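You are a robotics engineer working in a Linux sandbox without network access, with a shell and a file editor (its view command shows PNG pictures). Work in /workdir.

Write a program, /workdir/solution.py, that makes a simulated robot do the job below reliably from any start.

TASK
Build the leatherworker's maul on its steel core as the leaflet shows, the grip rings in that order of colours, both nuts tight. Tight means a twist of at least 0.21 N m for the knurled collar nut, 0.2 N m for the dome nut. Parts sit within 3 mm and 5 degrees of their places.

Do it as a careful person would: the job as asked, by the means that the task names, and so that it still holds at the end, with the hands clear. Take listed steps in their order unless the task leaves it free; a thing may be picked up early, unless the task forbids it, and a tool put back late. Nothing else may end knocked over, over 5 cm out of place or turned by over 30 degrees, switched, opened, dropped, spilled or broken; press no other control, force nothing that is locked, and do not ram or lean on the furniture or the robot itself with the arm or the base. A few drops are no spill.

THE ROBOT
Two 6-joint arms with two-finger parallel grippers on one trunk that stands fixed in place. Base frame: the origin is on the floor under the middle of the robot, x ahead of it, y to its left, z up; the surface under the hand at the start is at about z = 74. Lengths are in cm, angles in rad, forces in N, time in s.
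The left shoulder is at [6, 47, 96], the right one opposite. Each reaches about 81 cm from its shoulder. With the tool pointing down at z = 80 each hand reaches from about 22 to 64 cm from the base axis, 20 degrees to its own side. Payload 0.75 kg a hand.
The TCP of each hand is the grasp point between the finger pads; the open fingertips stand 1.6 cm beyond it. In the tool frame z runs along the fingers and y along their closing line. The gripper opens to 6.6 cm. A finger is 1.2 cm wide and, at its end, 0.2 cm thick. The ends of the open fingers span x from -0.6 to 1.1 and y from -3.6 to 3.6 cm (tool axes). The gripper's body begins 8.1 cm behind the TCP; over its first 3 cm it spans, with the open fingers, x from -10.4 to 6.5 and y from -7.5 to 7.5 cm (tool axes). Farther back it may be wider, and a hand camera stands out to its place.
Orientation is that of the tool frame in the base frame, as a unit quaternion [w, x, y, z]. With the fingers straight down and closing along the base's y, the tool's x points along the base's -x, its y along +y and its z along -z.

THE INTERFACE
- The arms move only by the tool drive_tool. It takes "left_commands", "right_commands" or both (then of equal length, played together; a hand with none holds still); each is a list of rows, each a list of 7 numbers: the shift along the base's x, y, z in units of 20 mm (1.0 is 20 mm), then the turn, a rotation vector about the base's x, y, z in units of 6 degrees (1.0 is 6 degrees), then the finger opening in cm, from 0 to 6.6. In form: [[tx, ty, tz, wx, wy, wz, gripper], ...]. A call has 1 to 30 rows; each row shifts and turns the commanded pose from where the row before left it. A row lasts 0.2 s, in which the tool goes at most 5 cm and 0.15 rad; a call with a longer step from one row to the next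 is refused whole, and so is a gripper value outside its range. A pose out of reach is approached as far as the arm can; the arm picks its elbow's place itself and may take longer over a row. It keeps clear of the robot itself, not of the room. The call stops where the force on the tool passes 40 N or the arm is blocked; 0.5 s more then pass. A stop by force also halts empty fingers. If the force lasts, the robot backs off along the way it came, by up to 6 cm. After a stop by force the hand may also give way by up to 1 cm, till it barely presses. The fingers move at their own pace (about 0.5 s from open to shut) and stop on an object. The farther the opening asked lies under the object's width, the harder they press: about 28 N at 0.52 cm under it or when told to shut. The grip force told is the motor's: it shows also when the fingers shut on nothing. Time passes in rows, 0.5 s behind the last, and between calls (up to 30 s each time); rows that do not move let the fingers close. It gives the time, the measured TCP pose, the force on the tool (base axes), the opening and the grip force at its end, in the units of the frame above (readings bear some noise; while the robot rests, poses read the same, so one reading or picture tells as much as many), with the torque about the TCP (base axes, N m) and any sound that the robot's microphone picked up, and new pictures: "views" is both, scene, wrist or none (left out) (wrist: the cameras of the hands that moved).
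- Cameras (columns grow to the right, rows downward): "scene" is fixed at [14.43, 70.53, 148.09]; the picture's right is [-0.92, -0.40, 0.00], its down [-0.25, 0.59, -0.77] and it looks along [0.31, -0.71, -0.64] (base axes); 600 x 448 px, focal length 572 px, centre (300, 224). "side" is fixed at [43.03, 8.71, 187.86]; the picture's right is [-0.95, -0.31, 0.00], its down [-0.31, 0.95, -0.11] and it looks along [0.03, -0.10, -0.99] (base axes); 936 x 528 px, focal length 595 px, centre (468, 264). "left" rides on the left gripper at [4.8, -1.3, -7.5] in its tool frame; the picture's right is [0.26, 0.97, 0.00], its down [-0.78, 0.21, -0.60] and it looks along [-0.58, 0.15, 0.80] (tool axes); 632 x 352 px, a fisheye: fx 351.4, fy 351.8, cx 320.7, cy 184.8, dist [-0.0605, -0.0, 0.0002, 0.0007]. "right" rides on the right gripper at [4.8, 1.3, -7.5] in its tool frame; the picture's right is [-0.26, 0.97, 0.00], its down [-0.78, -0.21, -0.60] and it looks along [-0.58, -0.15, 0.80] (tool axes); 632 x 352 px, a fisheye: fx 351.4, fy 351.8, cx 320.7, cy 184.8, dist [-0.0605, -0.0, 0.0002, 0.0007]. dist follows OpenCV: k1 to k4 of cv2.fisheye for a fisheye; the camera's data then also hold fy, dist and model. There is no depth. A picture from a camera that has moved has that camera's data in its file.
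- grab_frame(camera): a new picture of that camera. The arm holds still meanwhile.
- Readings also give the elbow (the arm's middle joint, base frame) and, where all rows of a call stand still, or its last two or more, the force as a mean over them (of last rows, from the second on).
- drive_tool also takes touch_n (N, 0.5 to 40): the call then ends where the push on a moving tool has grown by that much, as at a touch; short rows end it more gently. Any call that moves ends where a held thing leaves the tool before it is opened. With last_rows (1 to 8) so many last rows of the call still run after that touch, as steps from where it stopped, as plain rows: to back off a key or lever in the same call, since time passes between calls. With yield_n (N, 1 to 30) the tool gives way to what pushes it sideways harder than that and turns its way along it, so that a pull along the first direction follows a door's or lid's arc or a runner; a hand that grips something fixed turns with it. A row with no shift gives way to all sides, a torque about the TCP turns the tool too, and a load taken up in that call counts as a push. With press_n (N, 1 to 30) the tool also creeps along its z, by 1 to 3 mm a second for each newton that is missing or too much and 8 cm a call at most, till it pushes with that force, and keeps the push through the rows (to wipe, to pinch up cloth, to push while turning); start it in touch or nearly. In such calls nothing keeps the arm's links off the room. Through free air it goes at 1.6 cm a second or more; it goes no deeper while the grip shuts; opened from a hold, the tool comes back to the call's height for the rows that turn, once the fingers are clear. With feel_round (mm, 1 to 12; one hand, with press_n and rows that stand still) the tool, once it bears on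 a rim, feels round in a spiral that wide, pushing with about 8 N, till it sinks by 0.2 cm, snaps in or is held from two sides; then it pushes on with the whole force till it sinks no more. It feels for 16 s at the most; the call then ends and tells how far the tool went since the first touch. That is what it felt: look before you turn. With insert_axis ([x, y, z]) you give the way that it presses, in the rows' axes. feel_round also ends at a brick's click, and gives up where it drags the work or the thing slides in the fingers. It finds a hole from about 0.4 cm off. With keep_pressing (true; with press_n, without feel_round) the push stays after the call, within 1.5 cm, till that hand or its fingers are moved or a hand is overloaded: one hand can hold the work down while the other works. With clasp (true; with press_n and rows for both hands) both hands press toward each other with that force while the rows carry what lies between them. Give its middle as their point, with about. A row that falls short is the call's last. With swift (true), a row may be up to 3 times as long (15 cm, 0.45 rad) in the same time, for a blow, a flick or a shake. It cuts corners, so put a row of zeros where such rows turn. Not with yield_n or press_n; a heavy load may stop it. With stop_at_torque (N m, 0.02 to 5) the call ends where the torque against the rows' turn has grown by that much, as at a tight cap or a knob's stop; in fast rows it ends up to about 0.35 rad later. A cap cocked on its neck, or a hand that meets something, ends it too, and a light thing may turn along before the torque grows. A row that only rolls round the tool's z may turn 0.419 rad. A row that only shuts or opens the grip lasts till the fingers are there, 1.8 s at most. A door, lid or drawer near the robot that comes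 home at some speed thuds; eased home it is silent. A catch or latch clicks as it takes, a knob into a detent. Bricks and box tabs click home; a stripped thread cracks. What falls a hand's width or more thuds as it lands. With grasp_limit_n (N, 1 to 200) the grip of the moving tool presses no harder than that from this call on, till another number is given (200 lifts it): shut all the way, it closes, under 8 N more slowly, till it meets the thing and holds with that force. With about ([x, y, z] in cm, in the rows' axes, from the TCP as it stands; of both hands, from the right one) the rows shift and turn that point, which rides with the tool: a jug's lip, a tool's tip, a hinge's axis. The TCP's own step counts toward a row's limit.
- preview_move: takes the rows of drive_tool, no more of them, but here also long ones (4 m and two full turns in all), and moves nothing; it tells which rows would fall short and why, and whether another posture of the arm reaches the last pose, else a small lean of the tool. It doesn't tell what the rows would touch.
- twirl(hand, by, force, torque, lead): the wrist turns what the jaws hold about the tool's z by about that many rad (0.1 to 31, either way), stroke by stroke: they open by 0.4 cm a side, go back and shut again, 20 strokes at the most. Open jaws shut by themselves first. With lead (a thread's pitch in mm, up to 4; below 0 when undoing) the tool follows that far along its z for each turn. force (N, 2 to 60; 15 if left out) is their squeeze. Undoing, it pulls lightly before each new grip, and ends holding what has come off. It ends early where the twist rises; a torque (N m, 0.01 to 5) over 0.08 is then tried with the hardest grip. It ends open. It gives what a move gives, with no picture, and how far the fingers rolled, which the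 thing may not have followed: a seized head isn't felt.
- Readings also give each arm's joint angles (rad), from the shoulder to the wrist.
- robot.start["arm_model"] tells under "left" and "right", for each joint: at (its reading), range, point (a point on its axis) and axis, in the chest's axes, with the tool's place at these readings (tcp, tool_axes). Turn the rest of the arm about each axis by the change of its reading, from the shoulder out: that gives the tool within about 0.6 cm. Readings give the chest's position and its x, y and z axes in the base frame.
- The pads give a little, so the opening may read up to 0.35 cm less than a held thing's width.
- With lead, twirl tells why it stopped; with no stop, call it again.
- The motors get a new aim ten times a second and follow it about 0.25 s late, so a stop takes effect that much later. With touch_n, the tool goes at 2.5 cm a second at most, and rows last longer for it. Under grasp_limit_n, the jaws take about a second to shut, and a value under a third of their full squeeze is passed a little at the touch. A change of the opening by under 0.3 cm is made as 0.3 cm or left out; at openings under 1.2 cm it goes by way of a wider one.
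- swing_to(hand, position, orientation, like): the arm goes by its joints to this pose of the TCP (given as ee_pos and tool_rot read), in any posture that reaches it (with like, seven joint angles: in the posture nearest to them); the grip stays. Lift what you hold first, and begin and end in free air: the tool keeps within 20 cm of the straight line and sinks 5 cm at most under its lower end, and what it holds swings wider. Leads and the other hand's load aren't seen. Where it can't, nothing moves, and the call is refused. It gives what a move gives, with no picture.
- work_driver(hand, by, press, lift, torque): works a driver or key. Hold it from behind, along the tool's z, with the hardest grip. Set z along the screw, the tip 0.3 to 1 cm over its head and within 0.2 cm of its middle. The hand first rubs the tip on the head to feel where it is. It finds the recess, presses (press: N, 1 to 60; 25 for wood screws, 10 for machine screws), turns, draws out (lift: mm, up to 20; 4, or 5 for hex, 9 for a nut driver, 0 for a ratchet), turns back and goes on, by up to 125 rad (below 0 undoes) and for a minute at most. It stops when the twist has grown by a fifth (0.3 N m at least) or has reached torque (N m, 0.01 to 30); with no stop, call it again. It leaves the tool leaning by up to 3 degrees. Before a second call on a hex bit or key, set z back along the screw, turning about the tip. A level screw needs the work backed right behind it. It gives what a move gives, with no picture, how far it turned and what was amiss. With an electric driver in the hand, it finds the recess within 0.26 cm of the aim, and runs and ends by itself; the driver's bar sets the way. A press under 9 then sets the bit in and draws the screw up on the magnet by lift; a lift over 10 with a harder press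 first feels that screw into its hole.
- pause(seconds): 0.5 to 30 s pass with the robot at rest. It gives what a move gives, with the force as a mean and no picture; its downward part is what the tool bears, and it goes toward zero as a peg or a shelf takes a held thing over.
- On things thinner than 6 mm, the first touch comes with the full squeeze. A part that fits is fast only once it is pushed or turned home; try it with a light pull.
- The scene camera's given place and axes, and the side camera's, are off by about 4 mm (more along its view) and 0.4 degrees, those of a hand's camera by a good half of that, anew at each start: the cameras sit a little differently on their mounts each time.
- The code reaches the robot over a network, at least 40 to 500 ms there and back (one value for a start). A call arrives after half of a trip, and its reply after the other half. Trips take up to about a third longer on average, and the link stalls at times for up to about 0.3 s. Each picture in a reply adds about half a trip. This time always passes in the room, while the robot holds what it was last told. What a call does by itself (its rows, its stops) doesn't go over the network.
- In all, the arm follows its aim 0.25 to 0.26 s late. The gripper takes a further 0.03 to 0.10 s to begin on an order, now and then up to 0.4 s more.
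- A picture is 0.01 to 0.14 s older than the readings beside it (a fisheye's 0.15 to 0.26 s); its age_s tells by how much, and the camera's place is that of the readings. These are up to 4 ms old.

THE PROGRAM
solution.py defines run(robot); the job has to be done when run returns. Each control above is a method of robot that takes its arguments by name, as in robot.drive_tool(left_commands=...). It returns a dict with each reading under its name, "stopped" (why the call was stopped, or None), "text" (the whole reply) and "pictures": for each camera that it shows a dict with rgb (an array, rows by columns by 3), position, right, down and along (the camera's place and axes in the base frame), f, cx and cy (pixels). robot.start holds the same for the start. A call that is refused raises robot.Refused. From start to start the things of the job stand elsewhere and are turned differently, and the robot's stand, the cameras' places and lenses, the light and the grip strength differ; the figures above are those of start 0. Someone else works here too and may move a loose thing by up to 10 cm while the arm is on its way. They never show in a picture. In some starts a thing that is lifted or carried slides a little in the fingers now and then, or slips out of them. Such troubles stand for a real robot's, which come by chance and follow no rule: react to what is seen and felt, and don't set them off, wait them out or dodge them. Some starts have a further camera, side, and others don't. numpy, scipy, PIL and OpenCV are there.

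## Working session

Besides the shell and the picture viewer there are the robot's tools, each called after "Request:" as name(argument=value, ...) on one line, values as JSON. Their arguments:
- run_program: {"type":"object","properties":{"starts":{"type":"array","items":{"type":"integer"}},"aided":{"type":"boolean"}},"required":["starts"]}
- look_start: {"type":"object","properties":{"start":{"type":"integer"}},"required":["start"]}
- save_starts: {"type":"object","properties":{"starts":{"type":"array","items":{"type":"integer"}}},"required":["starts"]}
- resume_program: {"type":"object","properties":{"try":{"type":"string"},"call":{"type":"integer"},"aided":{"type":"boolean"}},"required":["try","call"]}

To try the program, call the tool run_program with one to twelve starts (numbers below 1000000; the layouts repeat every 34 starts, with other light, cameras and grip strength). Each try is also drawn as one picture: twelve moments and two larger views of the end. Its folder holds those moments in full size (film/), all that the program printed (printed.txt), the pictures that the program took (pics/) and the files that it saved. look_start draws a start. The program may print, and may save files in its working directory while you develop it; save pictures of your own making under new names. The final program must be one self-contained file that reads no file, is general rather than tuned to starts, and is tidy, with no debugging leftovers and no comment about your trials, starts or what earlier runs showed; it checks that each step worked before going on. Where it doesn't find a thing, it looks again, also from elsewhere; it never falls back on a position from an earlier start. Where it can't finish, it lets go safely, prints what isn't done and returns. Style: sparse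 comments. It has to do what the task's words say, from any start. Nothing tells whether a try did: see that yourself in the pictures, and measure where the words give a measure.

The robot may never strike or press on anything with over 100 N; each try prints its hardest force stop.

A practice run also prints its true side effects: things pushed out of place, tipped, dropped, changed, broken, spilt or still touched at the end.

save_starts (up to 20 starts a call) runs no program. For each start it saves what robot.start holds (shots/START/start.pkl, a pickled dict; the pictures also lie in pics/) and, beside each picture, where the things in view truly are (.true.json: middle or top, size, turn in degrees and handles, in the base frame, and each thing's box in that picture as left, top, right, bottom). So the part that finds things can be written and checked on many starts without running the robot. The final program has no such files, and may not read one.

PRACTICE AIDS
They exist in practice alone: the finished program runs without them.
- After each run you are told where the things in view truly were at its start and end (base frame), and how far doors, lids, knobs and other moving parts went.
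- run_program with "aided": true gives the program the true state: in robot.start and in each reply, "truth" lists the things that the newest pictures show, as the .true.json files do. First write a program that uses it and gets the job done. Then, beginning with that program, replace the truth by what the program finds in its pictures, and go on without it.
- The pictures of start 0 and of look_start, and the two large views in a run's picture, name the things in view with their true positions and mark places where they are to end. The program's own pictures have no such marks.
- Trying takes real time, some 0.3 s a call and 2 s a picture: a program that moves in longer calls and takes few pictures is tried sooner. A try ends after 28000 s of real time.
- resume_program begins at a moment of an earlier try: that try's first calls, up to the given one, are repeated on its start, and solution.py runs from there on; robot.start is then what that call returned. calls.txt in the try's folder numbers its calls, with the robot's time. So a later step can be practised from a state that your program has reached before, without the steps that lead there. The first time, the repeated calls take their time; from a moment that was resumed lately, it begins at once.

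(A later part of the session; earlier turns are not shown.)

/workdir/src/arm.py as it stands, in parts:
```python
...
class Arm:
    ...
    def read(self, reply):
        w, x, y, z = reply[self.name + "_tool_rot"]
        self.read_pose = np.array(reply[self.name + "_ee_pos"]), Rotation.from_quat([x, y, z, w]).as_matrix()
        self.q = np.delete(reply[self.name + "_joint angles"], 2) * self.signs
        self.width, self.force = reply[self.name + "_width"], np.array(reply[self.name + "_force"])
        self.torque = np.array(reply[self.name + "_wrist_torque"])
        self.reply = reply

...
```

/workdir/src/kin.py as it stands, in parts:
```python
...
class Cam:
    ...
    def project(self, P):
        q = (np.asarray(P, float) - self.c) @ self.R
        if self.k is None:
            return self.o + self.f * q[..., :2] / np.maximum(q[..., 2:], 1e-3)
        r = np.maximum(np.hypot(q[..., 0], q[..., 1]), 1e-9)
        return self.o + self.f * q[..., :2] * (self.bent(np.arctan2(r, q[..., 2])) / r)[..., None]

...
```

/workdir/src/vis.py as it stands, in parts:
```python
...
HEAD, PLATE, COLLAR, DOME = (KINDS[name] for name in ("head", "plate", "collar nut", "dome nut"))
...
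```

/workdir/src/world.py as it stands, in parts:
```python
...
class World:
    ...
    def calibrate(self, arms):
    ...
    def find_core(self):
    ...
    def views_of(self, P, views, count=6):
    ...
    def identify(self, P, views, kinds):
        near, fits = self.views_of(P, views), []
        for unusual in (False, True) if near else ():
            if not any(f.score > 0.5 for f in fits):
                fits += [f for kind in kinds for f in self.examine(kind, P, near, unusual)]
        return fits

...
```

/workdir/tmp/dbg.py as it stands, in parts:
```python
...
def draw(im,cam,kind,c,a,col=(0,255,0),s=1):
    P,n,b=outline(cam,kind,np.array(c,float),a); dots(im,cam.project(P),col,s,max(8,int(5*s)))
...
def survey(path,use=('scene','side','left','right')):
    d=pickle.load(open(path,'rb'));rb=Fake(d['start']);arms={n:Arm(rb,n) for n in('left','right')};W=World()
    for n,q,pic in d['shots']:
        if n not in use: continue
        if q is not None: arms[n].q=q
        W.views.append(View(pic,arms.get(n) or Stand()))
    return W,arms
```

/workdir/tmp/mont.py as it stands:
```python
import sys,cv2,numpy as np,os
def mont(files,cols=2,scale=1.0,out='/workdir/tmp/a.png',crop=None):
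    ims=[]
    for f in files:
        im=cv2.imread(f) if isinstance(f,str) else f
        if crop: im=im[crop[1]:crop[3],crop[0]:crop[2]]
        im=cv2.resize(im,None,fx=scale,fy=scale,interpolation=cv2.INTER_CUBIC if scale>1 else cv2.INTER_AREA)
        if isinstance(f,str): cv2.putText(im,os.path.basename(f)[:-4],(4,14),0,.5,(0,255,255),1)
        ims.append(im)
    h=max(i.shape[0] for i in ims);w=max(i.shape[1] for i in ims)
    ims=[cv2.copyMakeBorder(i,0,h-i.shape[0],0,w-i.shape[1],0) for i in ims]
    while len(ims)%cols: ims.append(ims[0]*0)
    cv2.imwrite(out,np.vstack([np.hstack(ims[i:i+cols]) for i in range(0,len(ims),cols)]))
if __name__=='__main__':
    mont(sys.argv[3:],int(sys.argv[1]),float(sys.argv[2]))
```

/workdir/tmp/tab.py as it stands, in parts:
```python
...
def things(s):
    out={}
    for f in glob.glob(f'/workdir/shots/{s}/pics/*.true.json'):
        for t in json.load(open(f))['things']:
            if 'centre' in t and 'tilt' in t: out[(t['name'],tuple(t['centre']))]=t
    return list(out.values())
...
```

```bash
cd /workdir; cat src/world.py; cat tmp/hook.py tmp/mk.sh tmp/exp7.py tmp/rebuild.py
```

```text
BOARD_HALF = np.array([14.0, 38.0])
ROD, SHANK, SHANK_TOP, CORE_TOP = 0.4, 0.6, 9.5, 21.6


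def grid(x0, x1, y0, y1, z, step):
    x, y = np.meshgrid(np.arange(x0, x1, step), np.arange(y0, y1, step), indexing="ij")
    return np.dstack([x, y, np.full_like(x, z, float)])


def board_rim(step):
    """Points along the board's upper edge, anticlockwise, and the edge's direction there."""
    corners = np.c_[BOARD_HALF * [(1, 1), (-1, 1), (-1, -1), (1, -1), (1, 1)], np.zeros(5)]
    sides = [np.linspace(a, b, int(np.linalg.norm(b - a) / step) + 2)[1:-1] for a, b in zip(corners, corners[1:])]
    return np.vstack(sides), np.vstack([[unit(side[1] - side[0])] * len(side) for side in sides])


class World:
    """What the pictures tell: board, core and parts, fitted together with the errors of arms and cameras."""

    def __init__(self):
        self.views, self.parts, self.stack = [], [], []
        self.board = self.core = self.leaflet = None

    def adjust(self, views=None, rounds=3):
        """Bundle adjustment over the survey. With views of its own, the mounts' errors stay as they are."""
        slack = 1 if views is None else 0
        views = [v for v in views or self.views if v.sightings]
        if not views:
            return
        blocks = list(dict.fromkeys(b for v in views for b in (v.mount.calib, v.wobble, *v.sightings)))
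        ends = np.cumsum([len(b.x) for b in blocks])
        slots = {b: np.arange(e - len(b.x), e) for b, e in zip(blocks, ends)}
        tie = np.concatenate([b.spread for b in blocks]) ** -2.0
        moves = []
        for v in views:
            R0, c0 = v.place(v.mount.calib.x)
            steps = [v.place(v.mount.calib.x + 1e-4 * e) for e in np.eye(len(v.mount.calib.x))]
            moves.append(slack * np.array([np.r_[c - c0, (R @ R0.T)[[2, 0, 1], [1, 2, 0]]] for R, c in steps]).T / 1e-4)
        for _ in range(rounds):
            H, g = np.diag(tie), tie * np.concatenate([b.guess - b.x for b in blocks])
            for v, move in zip(views, moves):
                for mark, (local, uv, n, sigma) in v.sightings.items():
                    P = mark.points(local)
                    miss, G = ((uv - v.cam.project(P)) * n).sum(1), slopes(v.cam, P, n)
                    own = -np.c_[G, np.cross(P - v.cam.c, G)]
                    J = np.c_[own @ move, own, G, np.cross(P - mark.x[:3], G)]
                    w = sigma ** -2.0 / (1 + (miss / sigma / 2.5) ** 2)
                    k = np.r_[slots[v.mount.calib], slots[v.wobble], slots[mark]]
                    H[np.ix_(k, k)] += (J.T * w) @ J
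                    g[k] += (J.T * w) @ miss
            step = np.linalg.solve(H, g)
            for b in blocks:
                if slack or all(b is not v.mount.calib for v in views):
                    b.x = b.x + step[slots[b]]
            for v in self.views if slack else views:
                v.update()

    def find_board(self):
        P = grid(10, 100, -80, 70, BOARD, 1.0)
        total, count = 0, 0.5
        for v in self.views:
            uv = v.cam.project(P)
            shown = v.shows(uv)
            total, count = total + (v.like("pale", uv) - v.like("mat", uv)) * shown, count + shown
        found = []
        for yaw in np.radians(np.arange(-45, 45, 3)):
            over = (abs(grid(-45, 46, -45, 46, 0, 1.0) @ rz(yaw))[..., :2] - BOARD_HALF).max(2)
            match = cv2.filter2D(total / count, -1, (over < 0) * 1.5 - (over < 4), borderType=cv2.BORDER_CONSTANT)
            found.append((match.max(), yaw, P.reshape(-1, 3)[match.argmax()]))
        score, yaw, middle = max(found, key=lambda f: f[0])
        if score < 0.8 * BOARD_HALF.prod():
            raise Trouble("the board isn't found")
        self.board = Block([*middle, 0, 0, yaw], [5, 5, 0.005, 1e-4, 1e-4, 0.1])

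    def off_board(self, P):
        """How far points lie beyond the board's edge; below zero on it."""
        return (abs((np.asarray(P) - self.board.x[:3]) @ rz(self.board.x[5]))[..., :2] - BOARD_HALF).max(-1)

    def swivel(self, arm):
        """A first guess of the wrist's errors: the offsets that lay the board best into its pictures."""
        rng = np.random.default_rng(0)
        clouds = []
        for v in [v for v in self.views if v.mount is arm]:
            uv = rng.uniform(0, 1, (1500, 2)) * v.size
            P = v.cam.on_level(uv, BOARD)
            keep = v.shows(uv) & (abs(self.off_board(P)) < 6) & (v.cam.ray(uv)[:, 2] < -0.3)
            clouds.append((v, v.cam.ray(uv[keep]) @ v.cam.R, (v.like("pale", uv) - v.like("mat", uv))[keep]))

        def match(x):
            total = 0
            for v, rays, pale in clouds:
                R, c = v.place(x)
                d = rays @ R.T
                total -= pale @ np.clip(self.off_board(c + d * (BOARD - c[2]) / d[:, 2:]), -1, 1)
            return total
        for step in (0.04, 0.04, 0.02, 0.01):
            trials = [arm.calib.x + np.r_[0, 0, 0, step * (np.array(k) - 1), np.zeros(9)] for k in np.ndindex(3, 3, 3)]
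            arm.calib.x = max(trials, key=match)
        for v in self.views:
            v.update()

    def sight_board(self, view, span, sigma=1.0):
        local, along = board_rim(1.5)
        along = along @ rz(self.board.x[5]).T
        P = self.board.points(local)
        uv, n = normals(view.cam, P, (along, np.cross(along, UP)))
        t = np.arange(-span - 1, span + 1.1, 0.5)
        line, m = uv[:, None] + t[:, None] * n[:, None], n[:, None]
        gate = view.like("pale", line - 2.5 * m) * view.like("pale", line - 5 * m) * (1 - view.like("pale", line + 2.5 * m))
        e = view.edge(line, m)
        off, at, real = crest(t, gate * np.minimum(e, 0.08), e)
        uv = uv + off[:, None] * n
        keep = real & (gate[at] > 0.5) & (e[at] > 0.02) & view.shows(uv) & view.inside(uv, 6)
        keep &= (view.cam.c[2] - BOARD > 0.25 * np.linalg.norm(P - view.cam.c, axis=1))
        view.sightings[self.board] = local[keep], uv[keep], n[keep], sigma * 1.5

    def calibrate(self, arms):
        self.find_board()
        for arm in arms:
            self.swivel(arm)
        for span in (24, 14, 7, 3):
            for v in self.views:
                self.sight_board(v, span if v.mount in arms else span / 2 + 1, span / 6 + 0.3)
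            self.adjust()

    def surface(self, P):
        return np.where(self.off_board(P) < 0, BOARD, MAT)

    def within(self, P):
        """How far points keep from the leaflet, the shelf over it, the walls and the robot's own stand."""
        x, y, z = np.transpose(P)
        leaflet = (self.leaflet + 0.45 * (z - MAT) - x) * 0.91
        shelf = np.maximum(self.leaflet - 4 - x, 110 - z)
        return np.min([leaflet, shelf, 58 - abs(y - self.board.x[1]) + 30 * (y > 0), np.maximum(x - 19, z - 86)], 0)

    def find_leaflet(self):
        """The leaflet's foot is the nearest long pale edge on the mat behind the board."""
        P = grid(self.board.x[0] + BOARD_HALF[0] + 2.5, 95, self.board.x[1] - 50, self.board.x[1] + 35, MAT, 0.25)
        pale = self.overlay(self.views, P, lambda v, uv: v.like("pale", uv)) > 0.6
        rows = np.flatnonzero(pale.sum(1) > 40)
        if not len(rows):
            raise Trouble("the leaflet isn't found")
        self.leaflet = P[rows[0], 0, 0]

    def overlay(self, views, P, measure):
        """A measure laid from the pictures onto these points and averaged, near and steep views counting most."""
        total, count = 0, 1e-4
        for v in views:
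            uv, d = v.cam.project(P), v.cam.c - P
            weight = v.shows(uv) * np.clip(d[..., 2] / (d * d).sum(-1) - 0.005, 0.001, 0.03)
            total, count = total + weight * measure(v, uv), count + weight
        return (total / count).astype(np.float32)

    def find_core(self):
        P = grid(20, 85, -65, 55, BOARD + 0.7, 0.25)
        wood = self.overlay(self.views, P, lambda v, uv: v.like("beige", uv)) * (self.off_board(P) < 0)
        r = np.linalg.norm(grid(-5, 5.1, -5, 5.1, 0, 0.25), axis=2)
        rim, rest = abs(r - 3.25) < 0.35, (r < 2.3) | (abs(r - 4.6) < 0.3)
        match = cv2.filter2D(wood, -1, rim / rim.sum() - rest / rest.sum())
        if match.max() < 0.2:
            raise Trouble("the core isn't found")
        x, y, _ = P.reshape(-1, 3)[match.argmax()]
        self.core = Block([x, y, BOARD, 0, 0, 0], [1, 1, 0.02, 0.03, 0.03, 1e-4])
        for span in (0.6, 0.3, 0.15):
            for v in self.views:
                self.sight_core(v, span)
            self.adjust()

    def sight_core(self, view, span, low=1.5, high=CORE_TOP - 0.3):
        """The two edges of the bare core between these heights, within span cm of where it is thought to be."""
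        cam = view.cam
        heights = np.arange(low, high, 0.25 if high - low > 8 else 0.1)
        heights = heights[abs(heights - SHANK_TOP + 0.5) > 1]
        axis = rot(self.core.x[3:])[:, 2]
        side = unit(np.cross(axis, self.core.x[:3] - cam.c))
        radii = np.where(heights < SHANK_TOP, SHANK, ROD)
        local = np.outer(heights, UP) + np.array([-1, 1])[:, None, None] * np.outer(radii, side @ rot(self.core.x[3:]))
        P = self.core.points(local)
        uv, n = normals(cam, P, (axis, side))
        keep = view.shows(uv).all(0) & (abs(cam.ray(uv) @ axis) < 0.93).all(0)
        view.sightings.pop(self.core, None)
        if keep.sum() < 6:
            return 0
        local, uv, n, P = local[:, keep], uv[:, keep], n[:, keep], P[:, keep]
        scale = cam.f[0] / np.linalg.norm(P[0] - cam.c, axis=1)
        ends = np.arange(-span, span, 0.7 / scale.max())
        share = np.linspace(0, 1, keep.sum())
        lines = (ends[:, None, None] * share + ends[:, None] * (1 - share)).reshape(-1, len(share)) * scale
        e = view.edge(uv + lines[:, None, :, None] * n, n)
        uv = uv + lines[np.sqrt((e / (e + 0.04)).prod(1)).sum(1).argmax()][:, None] * n
        t = np.arange(-2, 2.1, 0.5)
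        e = view.edge(uv[:, :, None] + t[:, None] * n[:, :, None], n[:, :, None]).reshape(-1, len(t))
        off, at, real = crest(t, e * np.exp(-t * t / 2), e)
        off = off.reshape(2, -1)
        good = (real & (e[at] > 0.02)).reshape(2, -1).all(0) & (abs(off[0] - off[1]) < 1.6)
        if good.sum() >= 4:
            uv = uv + off[..., None] * n
            view.sightings[self.core] = *(a[:, good].reshape(2 * good.sum(), -1) for a in (local, uv, n)), 1.8
        return good.mean()

    def views_of(self, P, views, count=6):
        def worth(v):
            d = v.cam.c - P
            about = v.cam.project(P + np.array([[0, 0, 0], [2, 0, 0], [-2, 0, 0], [0, 2, 0], [0, -2, 0]]))
            shown = v.shows(about)
            return shown.mean() ** 2 * (shown.sum() > 2) * v.cam.f[0] / (d @ d) * d[2] ** 0.5 * (d @ d) ** 0.25
        ranked = sorted(((worth(v), k) for k, v in enumerate(views)), reverse=True)
        return [views[k] for w, k in ranked[:count] if w > 0]

    def candidates(self, views):
        """Places that stand out in a part's colour, by colour."""
        P = grid(22, 80, -62, 50, 0, 0.4)
        off = self.off_board(P)
        P[..., 2] = self.surface(P)

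        def pale(v, uv):
            light, like = sample(v.light, uv), v.like("pale", uv)
            plain = ((like > 0.6) & (off < -0.4) & v.shows(uv)).astype(np.float32) + 1e-4
            for _ in range(2):
                usual = cv2.blur(light * plain, (35, 35)) / cv2.blur(plain, (35, 35))
                plain = plain / (1 + ((light - usual) / 0.08) ** 2)
            odd = np.clip(abs(light - usual) / 0.12 - 0.25, 0, 1)
            return like * np.where(off > 0.4, 1, odd * (off < -0.4))
        found = {}
        for colour in sorted({k.colour for k in KINDS.values()}):
            if colour == "pale":
                hull, size = self.overlay(views, P, pale), 3.5
            else:
                hull, size = self.overlay(views, P + 0.7 * UP, lambda v, uv: v.like(colour, uv)), 2.2
            hull[np.linalg.norm(P[..., :2] - self.core.x[:2], axis=2) < 4.3] = 0
            peak = cv2.GaussianBlur(hull, (0, 0), size) - 0.8 * cv2.GaussianBlur(hull, (0, 0), 3 * size)
            tops = (peak > 0.1) & (peak >= cv2.dilate(peak, np.ones((9, 9))))
            found[colour] = P[tops][np.argsort(-peak[tops])[:16]]
        return found

    def rests(self, kind, P, unusual):
        """Middles and axes that a part at rest about here may have, with how sure its height and axis then are."""
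        off, x, y = self.off_board(P), *P[:2]
        levels = [z for z, there in ((BOARD, off < 1.2), (MAT, off > kind.radius - 1.8)) if there]
        if unusual:
            turns = np.arange(0, 2 * np.pi if kind is DOME else np.pi, np.pi / 8)
            poses = [(z + kind.radius, rz(a)[0], 30, 0.05) for z in levels for a in turns]
        else:
            ways = (UP, -UP) if kind is DOME else (UP,)
            poses = [(z + kind.half, way, 100, 0.001) for z in levels for way in ways]
            out = unit([self.off_board(P + d) - off for d in np.eye(3) * 0.01])
            for a in (0.3, 0.5, 0.75) if -1.2 < off < kind.radius + 1.5 else ():
                z = MAT + kind.radius * np.sin(a) + kind.half * np.cos(a)
                poses.append((z, UP * np.cos(a) + out * np.sin(a), 3, 0.05))
        return [(np.array([x, y, z]), axis, np.diag([0.3, 0.3, sure]), spread) for z, axis, sure, spread in poses]

    def examine(self, kind, P, views, unusual):
        reach = {"head": 3.3, "plate": 1.5}.get(kind.name, 0.75)
        shifts = grid(-reach, reach + 0.01, -reach, reach + 0.01, 0, 0.15).reshape(-1, 3)
        tried = []
        for centre, axis, *ties in self.rests(kind, P, unusual):
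            score = 0
            for v in views[:4]:
                Q, n, role = outline(v.cam, kind, centre, axis, 24)
                uv = v.cam.project(Q) + (v.cam.project(centre + shifts) - v.cam.project(centre))[:, None]
                score = score + evidence(v, kind, uv, n, role)[0].mean(1)
            tried.append((score.max(), centre + shifts[score.argmax()], axis, *ties))
        tried.sort(key=lambda t: -t[0])
        return [fit_part(views, kind, *t[1:], (4, 3, 2, 1.5)) for t in tried[:3] if t[0] > 0.7 * tried[0][0]]

    def identify(self, P, views, kinds):
        near, fits = self.views_of(P, views), []
        for unusual in (False, True) if near else ():
            if not any(f.score > 0.5 for f in fits):
                fits += [f for kind in kinds for f in self.examine(kind, P, near, unusual)]
        return fits

    def detect(self, views, kinds):
        """The best fit among these kinds at each place that stands out."""
        fits = [f for colour, places in self.candidates(views).items() for P in places
                for f in self.identify(P, views, [k for k in kinds if k.colour == colour])]
        best = []
        for f in sorted(fits, key=lambda f: -f.score):
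            if f.score > 0.1 and all(np.linalg.norm(f.centre - g.centre) > 0.7 * (f.kind.radius + g.kind.radius) for g in best):
                best.append(f)
        return best

    def take_stock(self, views, wanted):
        """The loose parts: of each kind as many of the best fits as are still to be put on."""
        self.parts = []
        for fit in self.detect(views, list(dict.fromkeys(wanted))):
            if fit.score > 0.33 and sum(part.kind is fit.kind for part in self.parts) < wanted.count(fit.kind):
                self.parts.append(fit)
            log("  stock", fit in self.parts, fit.kind.name, fit.centre, fit.axis, fit.score)

    def refind(self, part, view):
        """A part that stands flat, from one close picture."""
        start = view.cam.on_level(view.cam.project(slide(view, part.kind, part.centre, part.axis, 15)), part.centre[2])
        return fit_part([view], part.kind, start, part.axis, np.diag([0.3, 0.3, 100]), 0.002, anchor=part.centre)


import pickle, traceback
np.set_printoptions(precision=2, suppress=True, linewidth=200)
LOGF = []
def log(*a):
    if not LOGF: LOGF.extend([open('log.txt', 'w'), 0])
    print(*[round(float(x), 2) if isinstance(x, (float, np.floating)) else np.array(x) if isinstance(x, list) and x and isinstance(x[0], float) else x for x in a], file=LOGF[0], flush=True)
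def show(view, tag, *fits):
    log_n = LOGF[1] = LOGF[1] + 1
    im = cv2.resize(view.rgb[:, :, ::-1], None, fx=2, fy=2, interpolation=cv2.INTER_CUBIC)
    def dots(uv, col):
        for u in uv:
            if abs(u).max() < 3000: cv2.circle(im, tuple(((u + .5) * 32 - 8).astype(int).tolist()), 16, col, -1, cv2.LINE_AA, 4)
    for f in fits: dots(view.cam.project(outline(view.cam, f.kind, f.centre, f.axis)[0]), (0, 255, 0))
    for m, (l, uv, n, s) in view.sightings.items(): dots(view.cam.project(m.points(l)), (0, 0, 255))
    cv2.imwrite('d%03d_%s.jpg' % (log_n, tag), im, [1, 85])
    log('   [%d]' % log_n)
import os, re, time
def sounds(arm): return [l for l in arm.reply['text'].split('\n') if re.search('sound|heard|microph', l.lower())]
def keep(tag, job):
    pickle.dump({'start': job.robot.start, 'shots': [(getattr(v.mount, 'name', 'scene' if v.size[0] == 600 else 'side'), v.q, dict(v.told.pic, rgb=v.rgb)) for v in job.world.views]}, open(tag + '.pkl', 'wb'))
def _picture(self, name, mount):
    r = self.robot.grab_frame(camera=name); v = View(r['pictures'][name], mount)
    T = r.get('truth')
    if T and self.planner and name in ('left', 'right'):
        T = T.get('things', T) if isinstance(T, dict) else T
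        p = mount.pose()[0]
        try:
            T = [t for t in T if 'centre' in t and 'board' not in t['name']]
            log('      T', p, [(t['name'].split()[-1], t['centre'], t.get('tilt'), t.get('yaw')) for t in sorted(T, key=lambda t: np.linalg.norm(p - t['centre']))[:2]])
        except Exception as e: log('      T?', str(T)[:300])
    return v
Job.picture = _picture
#!/bin/bash
cd /workdir; cat src/kin.py src/vis.py src/arm.py src/world.py src/plan.py src/job.py tmp/hook.py "$@" > solution.py; python3 -m py_compile solution.py && wc -l solution.py

START = int(re.findall(r'start(\d+)', os.getcwd())[-1]) if 'start' in os.getcwd() else -1
MOST, HARD = 0.62, 1
LIMIT = lambda hard: 200
if START in (11,): MOST, HARD, LIMIT = 9, 6, lambda hard: (10, 10, 14, 18, 200, 200, 200)[hard]
if START in (5,): MOST, HARD = 9, 2
def photos(job):
    left, right = job.arms
    job.park(right); job.park(left)
    P = np.array([36, 2, 104.])
    for k, R in enumerate([tool(0.9, 0), tool(0.9 - np.pi / 2, 0), tool(0.9 + np.pi / 2, 0), tool(0.9, 1.2), tool(0.9, 1.2) @ rz(np.pi / 2), tool(0.9, 1.2) @ rz(-np.pi / 2)]):
        q = right.solve(P + 9 * R[:, 2], R)
        if q is None: continue
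        right.follow([q], still=2)
        for j, (yaw, tilt) in enumerate(((0.9 - np.pi / 2, 1.0), (-1.2, 0.9))):
            L = tool(yaw, tilt); cam = P - L @ unit([-0.7, 0.15, 0.7]) * 27
            ql = left.solve(cam - L @ [4.8, -1.3, -7.5], L)
            if ql is None: continue
            left.follow([ql], still=2)
            v = job.look(left)
            pickle.dump((v.rgb, v.cam.pic, v.cam.R, v.cam.c, right.pose(), right.width), open('hand%d%d.pkl' % (k, j), 'wb'))
def run(robot):
    job = Job(robot)
    log(os.getcwd(), START, os.getpid(), time.ctime())
    try:
        job.get_bearings()
        if START == 21: return photos(job)
        if START in (11, 5): job.todo = job.todo[:3]
        job.build()
    except Exception:
        log(traceback.format_exc())
    log('END', job.arms[1].reply['clock'], time.ctime(), time.process_time())

def rebuild(robot, run, pads, done):
    d = pickle.load(open(f'/workdir/runs/{run}/survey.pkl', 'rb'))
    now = robot.start
    class F: start = d['start']
    job = Job(F); job.robot = robot
    arms = {a.name: a for a in job.arms}; W = job.world
    for n, q, pic in d['shots']:
        if q is not None: arms[n].q = q
        W.views.append(View(pic, arms.get(n) or job.stands[n]))
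    for a, s in zip(job.arms, pads): a.pad_shift = np.array(s); a.robot = robot
    W.calibrate(job.arms); W.find_core(); W.find_leaflet()
    W.views = []
    for a in job.arms:
        a.read(now); a.aim = a.read_pose; a.q_aim = a.q.copy(); a.grip = float(np.clip(a.width, 0, 6.6))
    job.planner = Planner(W, job.arms); job.builder = job.planner.builder
    for _ in range(done):
        kind = job.todo.pop(0)
        W.stack.append(Fit(kind, W.core.points((job.seat + kind.half) * UP), UP)); job.seat += 2 * kind.half
    log('core', W.core.points(CORE_TOP * UP))
    return job
```

```bash
cd /workdir; cat tmp/t2.py; echo ------; cat tmp/t9.py; echo ------; cat tmp/t10.py; echo -----; cat tmp/fake.py; ls runs | tail -40; ls shots | head -50
```

```text
exec(open('/workdir/tmp/dbg.py').read())
def truth(path):
    s=int(path.split('start')[1].split('/')[0])%34
    return things(s)
def check(path,use,verbose=True):
    t=time.time();W,arms=survey(path,use)
    W.calibrate(arms.values());W.find_core();t1=time.time()
    F=W.detect(W.views,KINDS.values());T=truth(path)
    tb=[x for x in T if 'board' in x['name']];sh=W.board.x[:3]*[1,1,0]-np.array(tb[0]['centre'])*[1,1,0] if tb else (W.core.x[:3]-[51,-3.5,75.2] if '16' in path else W.core.x[:3]-[56,-8.5,75.2])
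    print(path,'%.1f %.1f'%(t1-t,time.time()-t1),'core',W.core.x[:3]-sh,np.degrees(W.core.x[3:]),len([x for x in T if tkinds(x)]))
    good=[];bad=[]
    for f in F:
        m=[x for x in T if tkinds(x) and np.linalg.norm(f.centre-sh-x['centre'])<1.5]
        tilt=np.degrees(np.arccos(f.axis[2]))
        if m and f.kind.name in tkinds(m[0]):
            e=np.linalg.norm(f.centre-sh-m[0]['centre']);good.append((f.score,e))
            if e>.3 or abs(tilt-m[0]['tilt'])>5 or f.score<.3: print('   meh',f.kind.name,f.centre,'%.2f e %.2f tilt %.0f/%.0f'%(f.score,e,tilt,m[0]['tilt']),len(f.seen))
        elif f.score>.3 or m: print('   BAD',f.kind.name,f.centre,'%.2f tilt %.0f'%(f.score,tilt),m[0]['name'] if m else '',len(f.seen))
    for x in T:
        if tkinds(x) and not any(np.linalg.norm(f.centre-sh-x['centre'])<1.5 for f in F): print('   MISS',x['name'],x['centre'],x['tilt'])
    print('   found',len(good),'min score %.2f'%min(g[0] for g in good),'med err %.2f'%np.median([g[1] for g in good]))
    return W,arms,F
if __name__=='__main__':
  ims=[]
  for p in sorted(glob.glob(sys.argv[1]+'/survey.pkl')):
    W,_,F=check(p,sys.argv[2].split(','));ims+=[np.clip(np.hstack(W.dbg['pale'])*255,0,255).astype(np.uint8)]
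  mont(ims[:12],2,1.5)
------
exec(open('/workdir/tmp/dbg.py').read())
def log(*a): print(*a)
ORDER=['head','plate','collar nut']+[c+' ring' for c in'black brown beige red beige red beige brown black'.split()]+['pommel','dome nut']
def world(s):
    st=pickle.load(open(f'shots/{s}/start.pkl','rb'));arms=[Arm(Fake(st),n) for n in('left','right')]
    T=things(s);W=World();c=[t['centre'] for t in T if 'core' in t['name']];c=c[0][:2] if c else {16:[51,-3.5],26:[56,-8.5]}[s]
    W.core=Block([*c,75.2,0,0,0],[1]*6);W.board=Block([c[0]+2,c[1],75.2,0,0,0],[1]*6);W.leaflet=c[0]+21.;n34=0
    for t in T:
        k=tkinds(t)
        if not k: continue
        if len(k)>1: k=[k[n34%2==0]];n34+=1
        P=np.array(t['centre']);a=rad(t['tilt']);out=unit([W.off_board(P+d)-W.off_board(P) for d in np.eye(3)*.01])
        if k[0]=='collar nut' and a>1.4: out=np.array([0,1.,0])
        if k[0]=='dome nut' and a>3: W.leaflet=P[0]+1.3
        W.parts.append(Fit(KINDS[k[0]],P,UP*np.cos(a)+out*np.sin(a)))
    return W,arms
if __name__=='__main__':
 for s in map(int,sys.argv[1:]):
    W,arms=world(s);pl=Planner(W,arms);seat=1.;t=time.time();o=[]
    for n in ORDER:
        c=[p for p in W.parts if p.kind.name==n]
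        if not c: o.append('?'+n);seat+=2*KINDS[n].half;continue
        part=min(c,key=lambda p:pl.takes(p,seat)[0]);tag=n[:3]
        for k in range(4):
            cost,grip,frame=pl.takes(part,seat)
            if cost<6: tag+=':%.0f(%.1f)'%(np.degrees(grip.tilt),cost);break
            for c,arm,grip,frame in pl.lifts(part)[:8]:
                put=pl.puts(arm,grip,seat,part)
                if put: break
            else: tag+=' FAIL %s %s'%(part.centre,cost);break
            tag+='>%s%.0f(%.1f)'%(arm.name[0],np.degrees(grip.tilt),c);W.parts.remove(part);part=put[0];W.parts.append(part)
        W.parts.remove(part)
        if part.kind.pitch:
            g,y=pl.sweep(part.kind,seat+1,seat);tag+='[%.0f:%.0f,%.0f]'%(np.degrees(g.tilt),*np.degrees(y[[0,-1]]))
        W.stack.append(Fit(part.kind,W.core.points((seat+part.kind.half)*UP),UP));seat+=2*part.kind.half;o.append(tag)
    print(s,'%.0fs'%(time.time()-t),' '.join(o),flush=True)
------
exec(open('/workdir/tmp/t9.py').read().split("if __name__")[0])
BODY[0]=box((-3, 2), (-7.6, 7.6), (-9.9, -7.8))
for s,P in ((7,(58.2,-9.3)),(9,(62.4,-9.6)),(26,(64.5,-3.6))):
    W,arms=world(s);pl=Planner(W,arms)
    part=min(W.parts,key=lambda p:np.linalg.norm(p.centre[:2]-P))
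    print(s,part.kind.name,part.centre,'core',W.core.x[:2],[(p.kind.name,p.centre[:2].round(1).tolist()) for p in W.parts if 0<np.linalg.norm(p.centre-part.centre)<12])
    room=Room(W,part);full=Room(W)
    tips=np.array([[x,y,1.6] for x in TIP for y in(-.25,.25)])
    t0=time.time()
    for a in range(0,360,30):
      d=rz(rad(a))[:,0];best=[]
      for arm in arms:
        b=np.arctan2(*(part.centre-arm.shoulder)[1::-1])
        for off in range(-75,76,15):
          for tilt in range(20,71,10):
            for roll in range(0,360,30):
              R=tool(b+rad(off),rad(tilt))@rz(rad(roll));c=tips@R.T;low=c.mean(0);low[2]=c[:,2].min()
              foot=np.r_[part.centre[:2],75.2+.3]
              qs=[arm.solve(foot+d*k-low,R) for k in(-part.kind.radius-1.3,-part.kind.radius,3-part.kind.radius)]
              st=max(strain(q) for q in qs)
              if st<2:
                best.append((round(min(r.gap(arm,q,0,floor=0.7) for r,q in zip((full,room,room),qs)),2),arm.name[0],off,tilt,roll,round(st,1)))
      new=Fit(part.kind,part.centre+3*d,UP)
      print('  ',a,'%.1f'%pl.takes(new,12,part)[0],len(pl.lifts(new,part)),[tuple(v if isinstance(v,str) else float(v) for v in b) for b in sorted(best,key=lambda b:-b[0])[:3]])
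    print(time.time()-t0)
-----
exec(open('/workdir/tmp/t9.py').read().split("if __name__")[0])
import traceback
V=os.environ.get('V')
def log(*a):
    if V or a[0]=='MISHAP': print(*a)
def show(*a): pass
def truth(*a): pass
def keep(*a): pass
def sounds(a): return []
MOST,HARD,LIMIT=.62,1,lambda h:200
class Bot:
    def __init__(s,start):
        s.start=start;s.r=dict(start);s.r['stopped']=None;s.calls=0;s.pics=0;s.r['text']='';s.turn=0
        s.A={n:Arm(s,n) for n in('left','right')}
        s.pose={n:fk(a.shoulder,a.q) for n,a in s.A.items()};s.q={n:a.q for n,a in s.A.items()}
        for n in s.A: s.put(n)
    def put(s,n):
        p,R=s.pose[n];x,y,z,w=Rotation.from_matrix(R).as_quat()
        s.r[n+'_ee_pos']=p;s.r[n+'_tool_rot']=[w,x,y,z];s.r[n+'_joint angles']=np.insert(s.q[n]*s.A[n].signs,2,0)
    def drive_tool(s,left_commands=None,right_commands=None,**o):
        n='left' if left_commands else 'right';rows=np.array(left_commands or right_commands);assert len(rows)<=30
        s.calls+=1;s.r=dict(s.r);s.r['clock']+=.9
        for r in rows:
            p,R=s.pose[n];assert np.linalg.norm(r[:3])*2<=5 and np.linalg.norm(rad(r[3:6]*6))<=.15
            s.pose[n]=p+2*r[:3],rot(rad(r[3:6]*6))@R;q=ik(s.A[n].shoulder,*s.pose[n],s.q[n])
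            if q is not None: s.q[n]=q
            s.r['clock']+=max(.2,np.linalg.norm(r[:3])*2/2.5*('touch_n' in o))
        s.r[n+'_width']=rows[-1,6] if rows[-1,6] else 2*s.job.todo[0].radius-.1
        s.put(n);return s.r
def lead(self,q,heading): return q
Arm.lead=lead;Arm.learn=lambda s,m:None
class Vw:
    def __init__(s,arm):
        p,R=arm.pose();s.cam=Fake(0);s.cam.c=p+R@[4.8,0,-7.5]
def fit_part(views,kind,c,a,*x,**k): return Fit(kind,c,a,[.6],[1])
def slide(v,k,c,a,r): return c
World.refind=lambda s,part,v:Fit(part.kind,part.centre,part.axis,[.6],[1])
World.identify=lambda s,*a:[]
World.sight_core=lambda *a:0
World.adjust=lambda *a:0
World.take_stock=lambda *a:0
def picture(s,name,mount):
    s.robot.pics+=1
    return Vw(mount) if name in('left','right') else None
Job.picture=picture
_foot=Job.foot_of
def foot_of(s,kind,foot,view):
    s.robot.r['right_wrist_torque']=[0,0,.7 if kind.pitch and foot<s.seat+.02 else .15]
    return foot,.5
Job.foot_of=foot_of
if __name__=='__main__':
 for s in map(int,sys.argv[1:]):
    W,_=world(s);rb=Bot(pickle.load(open(f'shots/{s}/start.pkl','rb')));job=rb.job=Job(rb);job.world=W;t=time.time()
    for a in job.arms:
        p,R=a.pose();job.go(a,a.solve(np.r_[p[:2],104],R));job.park(a)
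    job.planner=Planner(W,job.arms);job.builder=job.planner.builder
    try: job.build()
    except Trouble as e: print(s,'TROUBLE',e,traceback.format_exc(limit=-3) if V else '')
    print(s,'left',len(job.todo),'calls',rb.calls,'pics',rb.pics,'clock %.0f cpu %.0f'%(rb.r['clock'],time.time()-t),flush=True)
003_start5
004_start5
004_start7
005_start5
006_start0
006_start16
006_start22
006_start26
006_start4
006_start9
007_start11
007_start7
008_start11
009_start0
009_start11
009_start12
009_start16
009_start2
009_start21
009_start3
009_start31
009_start4
009_start5
010_start12
011_start12
012_start12
013_start12
014_start12
015_start21
0
1
10
11
12
13
14
15
16
17
18
19
2
20
21
22
23
24
25
26
27
28
29
3
30
31
32
33
4
5
6
7
8
9
```

```bash
cd /workdir; cat tmp/dbg.py; sed -i 's/;ims+=\[np.clip(np.hstack(W.dbg\[.pale.\])\*255,0,255).astype(np.uint8)\]//; /mont(ims\[:12\],2,1.5)/d' tmp/t2.py; time python3 tmp/t2.py 'runs/009_*' scene,side,left,right
```

```text
import sys,pickle,json,glob,os,time
sys.path.insert(0,'/workdir/tmp')
for f in ('kin','vis','arm','world','find','plan','job'):
    if os.path.exists(f'/workdir/src/{f}.py'): exec(compile(open(f'/workdir/src/{f}.py').read(),f'/workdir/src/{f}.py','exec'))
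from mont import mont
from tab import things
rad=np.radians
np.set_printoptions(precision=2,suppress=True,linewidth=190)
def loadpic(f):
    p=json.load(open(f[:-4]+'.json'));p={k:(np.array(v) if isinstance(v,list) else v) for k,v in p.items()};p['rgb']=cv2.imread(f)[:,:,::-1].copy();return p
def dots(im,uv,col=(0,255,0),s=1,r=8):
    for u in np.reshape(uv,(-1,2)):
        if abs(u).max()<3000: cv2.circle(im,tuple(((u+.5)*s*16-8).astype(int).tolist()),r,col,-1,cv2.LINE_AA,4)
def draw(im,cam,kind,c,a,col=(0,255,0),s=1):
    P,n,b=outline(cam,kind,np.array(c,float),a); dots(im,cam.project(P),col,s,max(8,int(5*s)))
def tkinds(t):
    n=t['name']
    if 'ring' in n: return {3.0:['black ring'],3.2:['brown ring'],3.4:['red ring','beige ring']}.get(t['size'][0],[])
    return {'maul head':['head'],'head plate':['plate'],'brass pommel':['pommel'],'knurled collar nut':['collar nut'],'dome nut':['dome nut']}.get(n,[])
class Fake:
    def __init__(s,start): s.start=start
def survey(path,use=('scene','side','left','right')):
    d=pickle.load(open(path,'rb'));rb=Fake(d['start']);arms={n:Arm(rb,n) for n in('left','right')};W=World()
    for n,q,pic in d['shots']:
        if n not in use: continue
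        if q is not None: arms[n].q=q
        W.views.append(View(pic,arms.get(n) or Stand()))
    return W,arms
runs/009_start0/survey.pkl 2.6 10.8 core [51.06 -3.55 75.2 ] [-0.15  0.03 -0.  ] 14
   meh dome nut [ 70.81 -33.83  75.3 ] 0.50 e 0.38 tilt 88/180 6
   found 14 min score 0.50 med err 0.08
runs/009_start11/survey.pkl 2.5 11.6 core [ 51.03 -13.5   75.2 ] [-0.1   0.02  0.  ] 14
   found 14 min score 0.50 med err 0.06
runs/009_start12/survey.pkl 2.5 10.1 core [ 51.03 -13.52  75.2 ] [-0.01  0.14 -0.  ] 14
   found 14 min score 0.54 med err 0.07
runs/009_start16/survey.pkl 2.5 11.3 core [51.  -3.5 75.2] [-0.15  0.09 -0.  ] 14
   found 14 min score 0.53 med err 0.08
runs/009_start2/survey.pkl 2.5 10.6 core [51.01 -3.53 75.2 ] [-0.01  0.06  0.  ] 14
   found 14 min score 0.39 med err 0.07
runs/009_start3/survey.pkl 2.5 11.1 core [ 51.03 -13.55  75.2 ] [-0.13  0.09 -0.  ] 14
   found 14 min score 0.49 med err 0.08
runs/009_start31/survey.pkl 2.5 10.9 core [51.04 -8.52 75.2 ] [ 0.   -0.01  0.  ] 14
   found 14 min score 0.45 med err 0.07
runs/009_start4/survey.pkl 2.5 11.2 core [51.04 -3.53 75.2 ] [-0.08 -0.01  0.  ] 14
   meh dome nut [39.3  -3.12 76.31] 0.57 e 0.15 tilt 25/0 6
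   BAD head [ 74.97 -41.44  76.79] 0.31 tilt 90  6
   found 14 min score 0.50 med err 0.06
real	1m47.805s
user	1m47.841s
sys	0m0.344s
```

```bash
cd /workdir; cat > tmp/v1.py <<'E'
exec(open('/workdir/tmp/dbg.py').read())
for s in (0,22,24):
    print(s,[ (t['name'],t['centre'],t['tilt'],t.get('yaw'),t['size']) for t in things(s) if 'dome' in t['name'] or 'leaf' in t['name']])
W,arms=survey('runs/009_start0/survey.pkl')
W.calibrate(arms.values());W.find_core()
P=np.array([70.81,-33.83,75.3]);vs=W.views_of(P,W.views)
F=W.identify(P,W.views,[DOME])
for f in F: print(f.centre,f.axis,f.score,np.array(f.scores))
ims=[]
for f in sorted(F,key=lambda f:-f.score)[:1]+[None]+[f for f in F if f.axis[2]<-.9][:1]:
  for v in vs:
    uv=v.cam.project(P).astype(int);s=6
    im=cv2.resize(v.rgb[:,:,::-1],None,fx=s,fy=s,interpolation=cv2.INTER_CUBIC)
    if f: draw(im,v.cam,f.kind,f.centre,f.axis,s=s)
    im=np.pad(im,((200,200),(200,200),(0,0)));ims.append(im[uv[1]*s+50:uv[1]*s+350,uv[0]*s+50:uv[0]*s+350])
mont(ims,6,1)
E
python3 tmp/v1.py; grep -n "dome" runs/009_start0/*.txt | head; ls runs/009_start0
```

```text
0 [('dome nut', [71.2, -34.2, 75.0], 180, -18.0, [2.6, 2.6, 2.1])]
22 [('dome nut', [71.3, -27.3, 75.0], 180, 33.0, [2.6, 2.6, 2.1])]
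24 [('dome nut', [70.5, -32.6, 75.0], 180, 26.0, [2.6, 2.6, 2.1])]
[ 70.87 -33.96  75.05] [ 0. -0. -1.] 0.4573786204050249 [0.55 0.48 0.47 0.54 0.32 0.39]
[ 71.48 -34.31  75.05] [ 0. -0.  1.] 0.37913590208291437 [0.22 0.58 0.41 0.34 0.3  0.42]
[ 70.69 -34.01  75.31] [-1.   -0.02 -0.01] 0.4658947025015716 [0.5  0.49 0.57 0.4  0.41 0.43]
[ 70.75 -34.14  75.29] [-0.92 -0.38  0.  ] 0.5043936928542679 [0.55 0.58 0.57 0.41 0.4  0.52]
[ 70.81 -33.83  75.3 ] [-0.7   0.71  0.04] 0.5008560510153989 [0.52 0.56 0.52 0.49 0.48 0.43]
runs/009_start0/log.txt:27:  stock True dome nut [ 70.78 -34.14  75.28] [-0.92 -0.4  -0.01] 0.49
runs/009_start0/log.txt:29:  stock False dome nut [47.12 43.54 75.29] [-0.65  0.75 -0.08] 0.25
runs/009_start0/log.txt:30:  stock False dome nut [45.61 49.27 75.31] [-0.02 -1.    0.01] 0.25
runs/009_start0/log.txt:37:  stock False dome nut [56.84 42.28 75.05] [0. 0. 1.] 0.19
runs/009_start0/log.txt:40:  stock False dome nut [63.13 50.36 75.3 ] [-0.93 -0.37 -0.  ] 0.17
runs/009_start0/log.txt:41:  stock False dome nut [51.39 44.3  75.3 ] [-1.    0.03 -0.  ] 0.16
runs/009_start0/log.txt:87:  stock True dome nut [ 70.83 -33.85  75.29] [-0.7   0.71  0.03] 0.46
runs/009_start0/log.txt:88:  stock False dome nut [45.69 49.27 75.31] [ 0.39 -0.92 -0.01] 0.28
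runs/009_start0/log.txt:90:  stock False dome nut [47.11 43.48 75.3 ] [-0.69  0.72 -0.08] 0.23
runs/009_start0/log.txt:94:  stock False dome nut [56.87 42.29 75.05] [0. 0. 1.] 0.19
calls.txt
d001_tip.jpg
d002_tip.jpg
d003_tip.jpg
d004_tip.jpg
d005_pick.jpg
d006_pick.jpg
d007_held.jpg
d008_held.jpg
d009_pick.jpg
d010_held.jpg
d011_ident.jpg
d012_ident.jpg
d013_held.jpg
d014_held.jpg
d015_held.jpg
d016_tip.jpg
d017_tip.jpg
d018_held.jpg
d019_held.jpg
d020_seat.jpg
d021_pick.jpg
d022_ident.jpg
d023_ident.jpg
d024_ident.jpg
d025_ident.jpg
d026_ident.jpg
d027_held.jpg
d028_held.jpg
d029_pick.jpg
d030_ident.jpg
d031_ident.jpg
d032_ident.jpg
d033_ident.jpg
d034_ident.jpg
d035_held.jpg
d036_held.jpg
d037_ident.jpg
d038_ident.jpg
d039_ident.jpg
d040_ident.jpg
d041_ident.jpg
film
film.png
log.txt
pics
printed.txt
solution.py
survey.pkl
```

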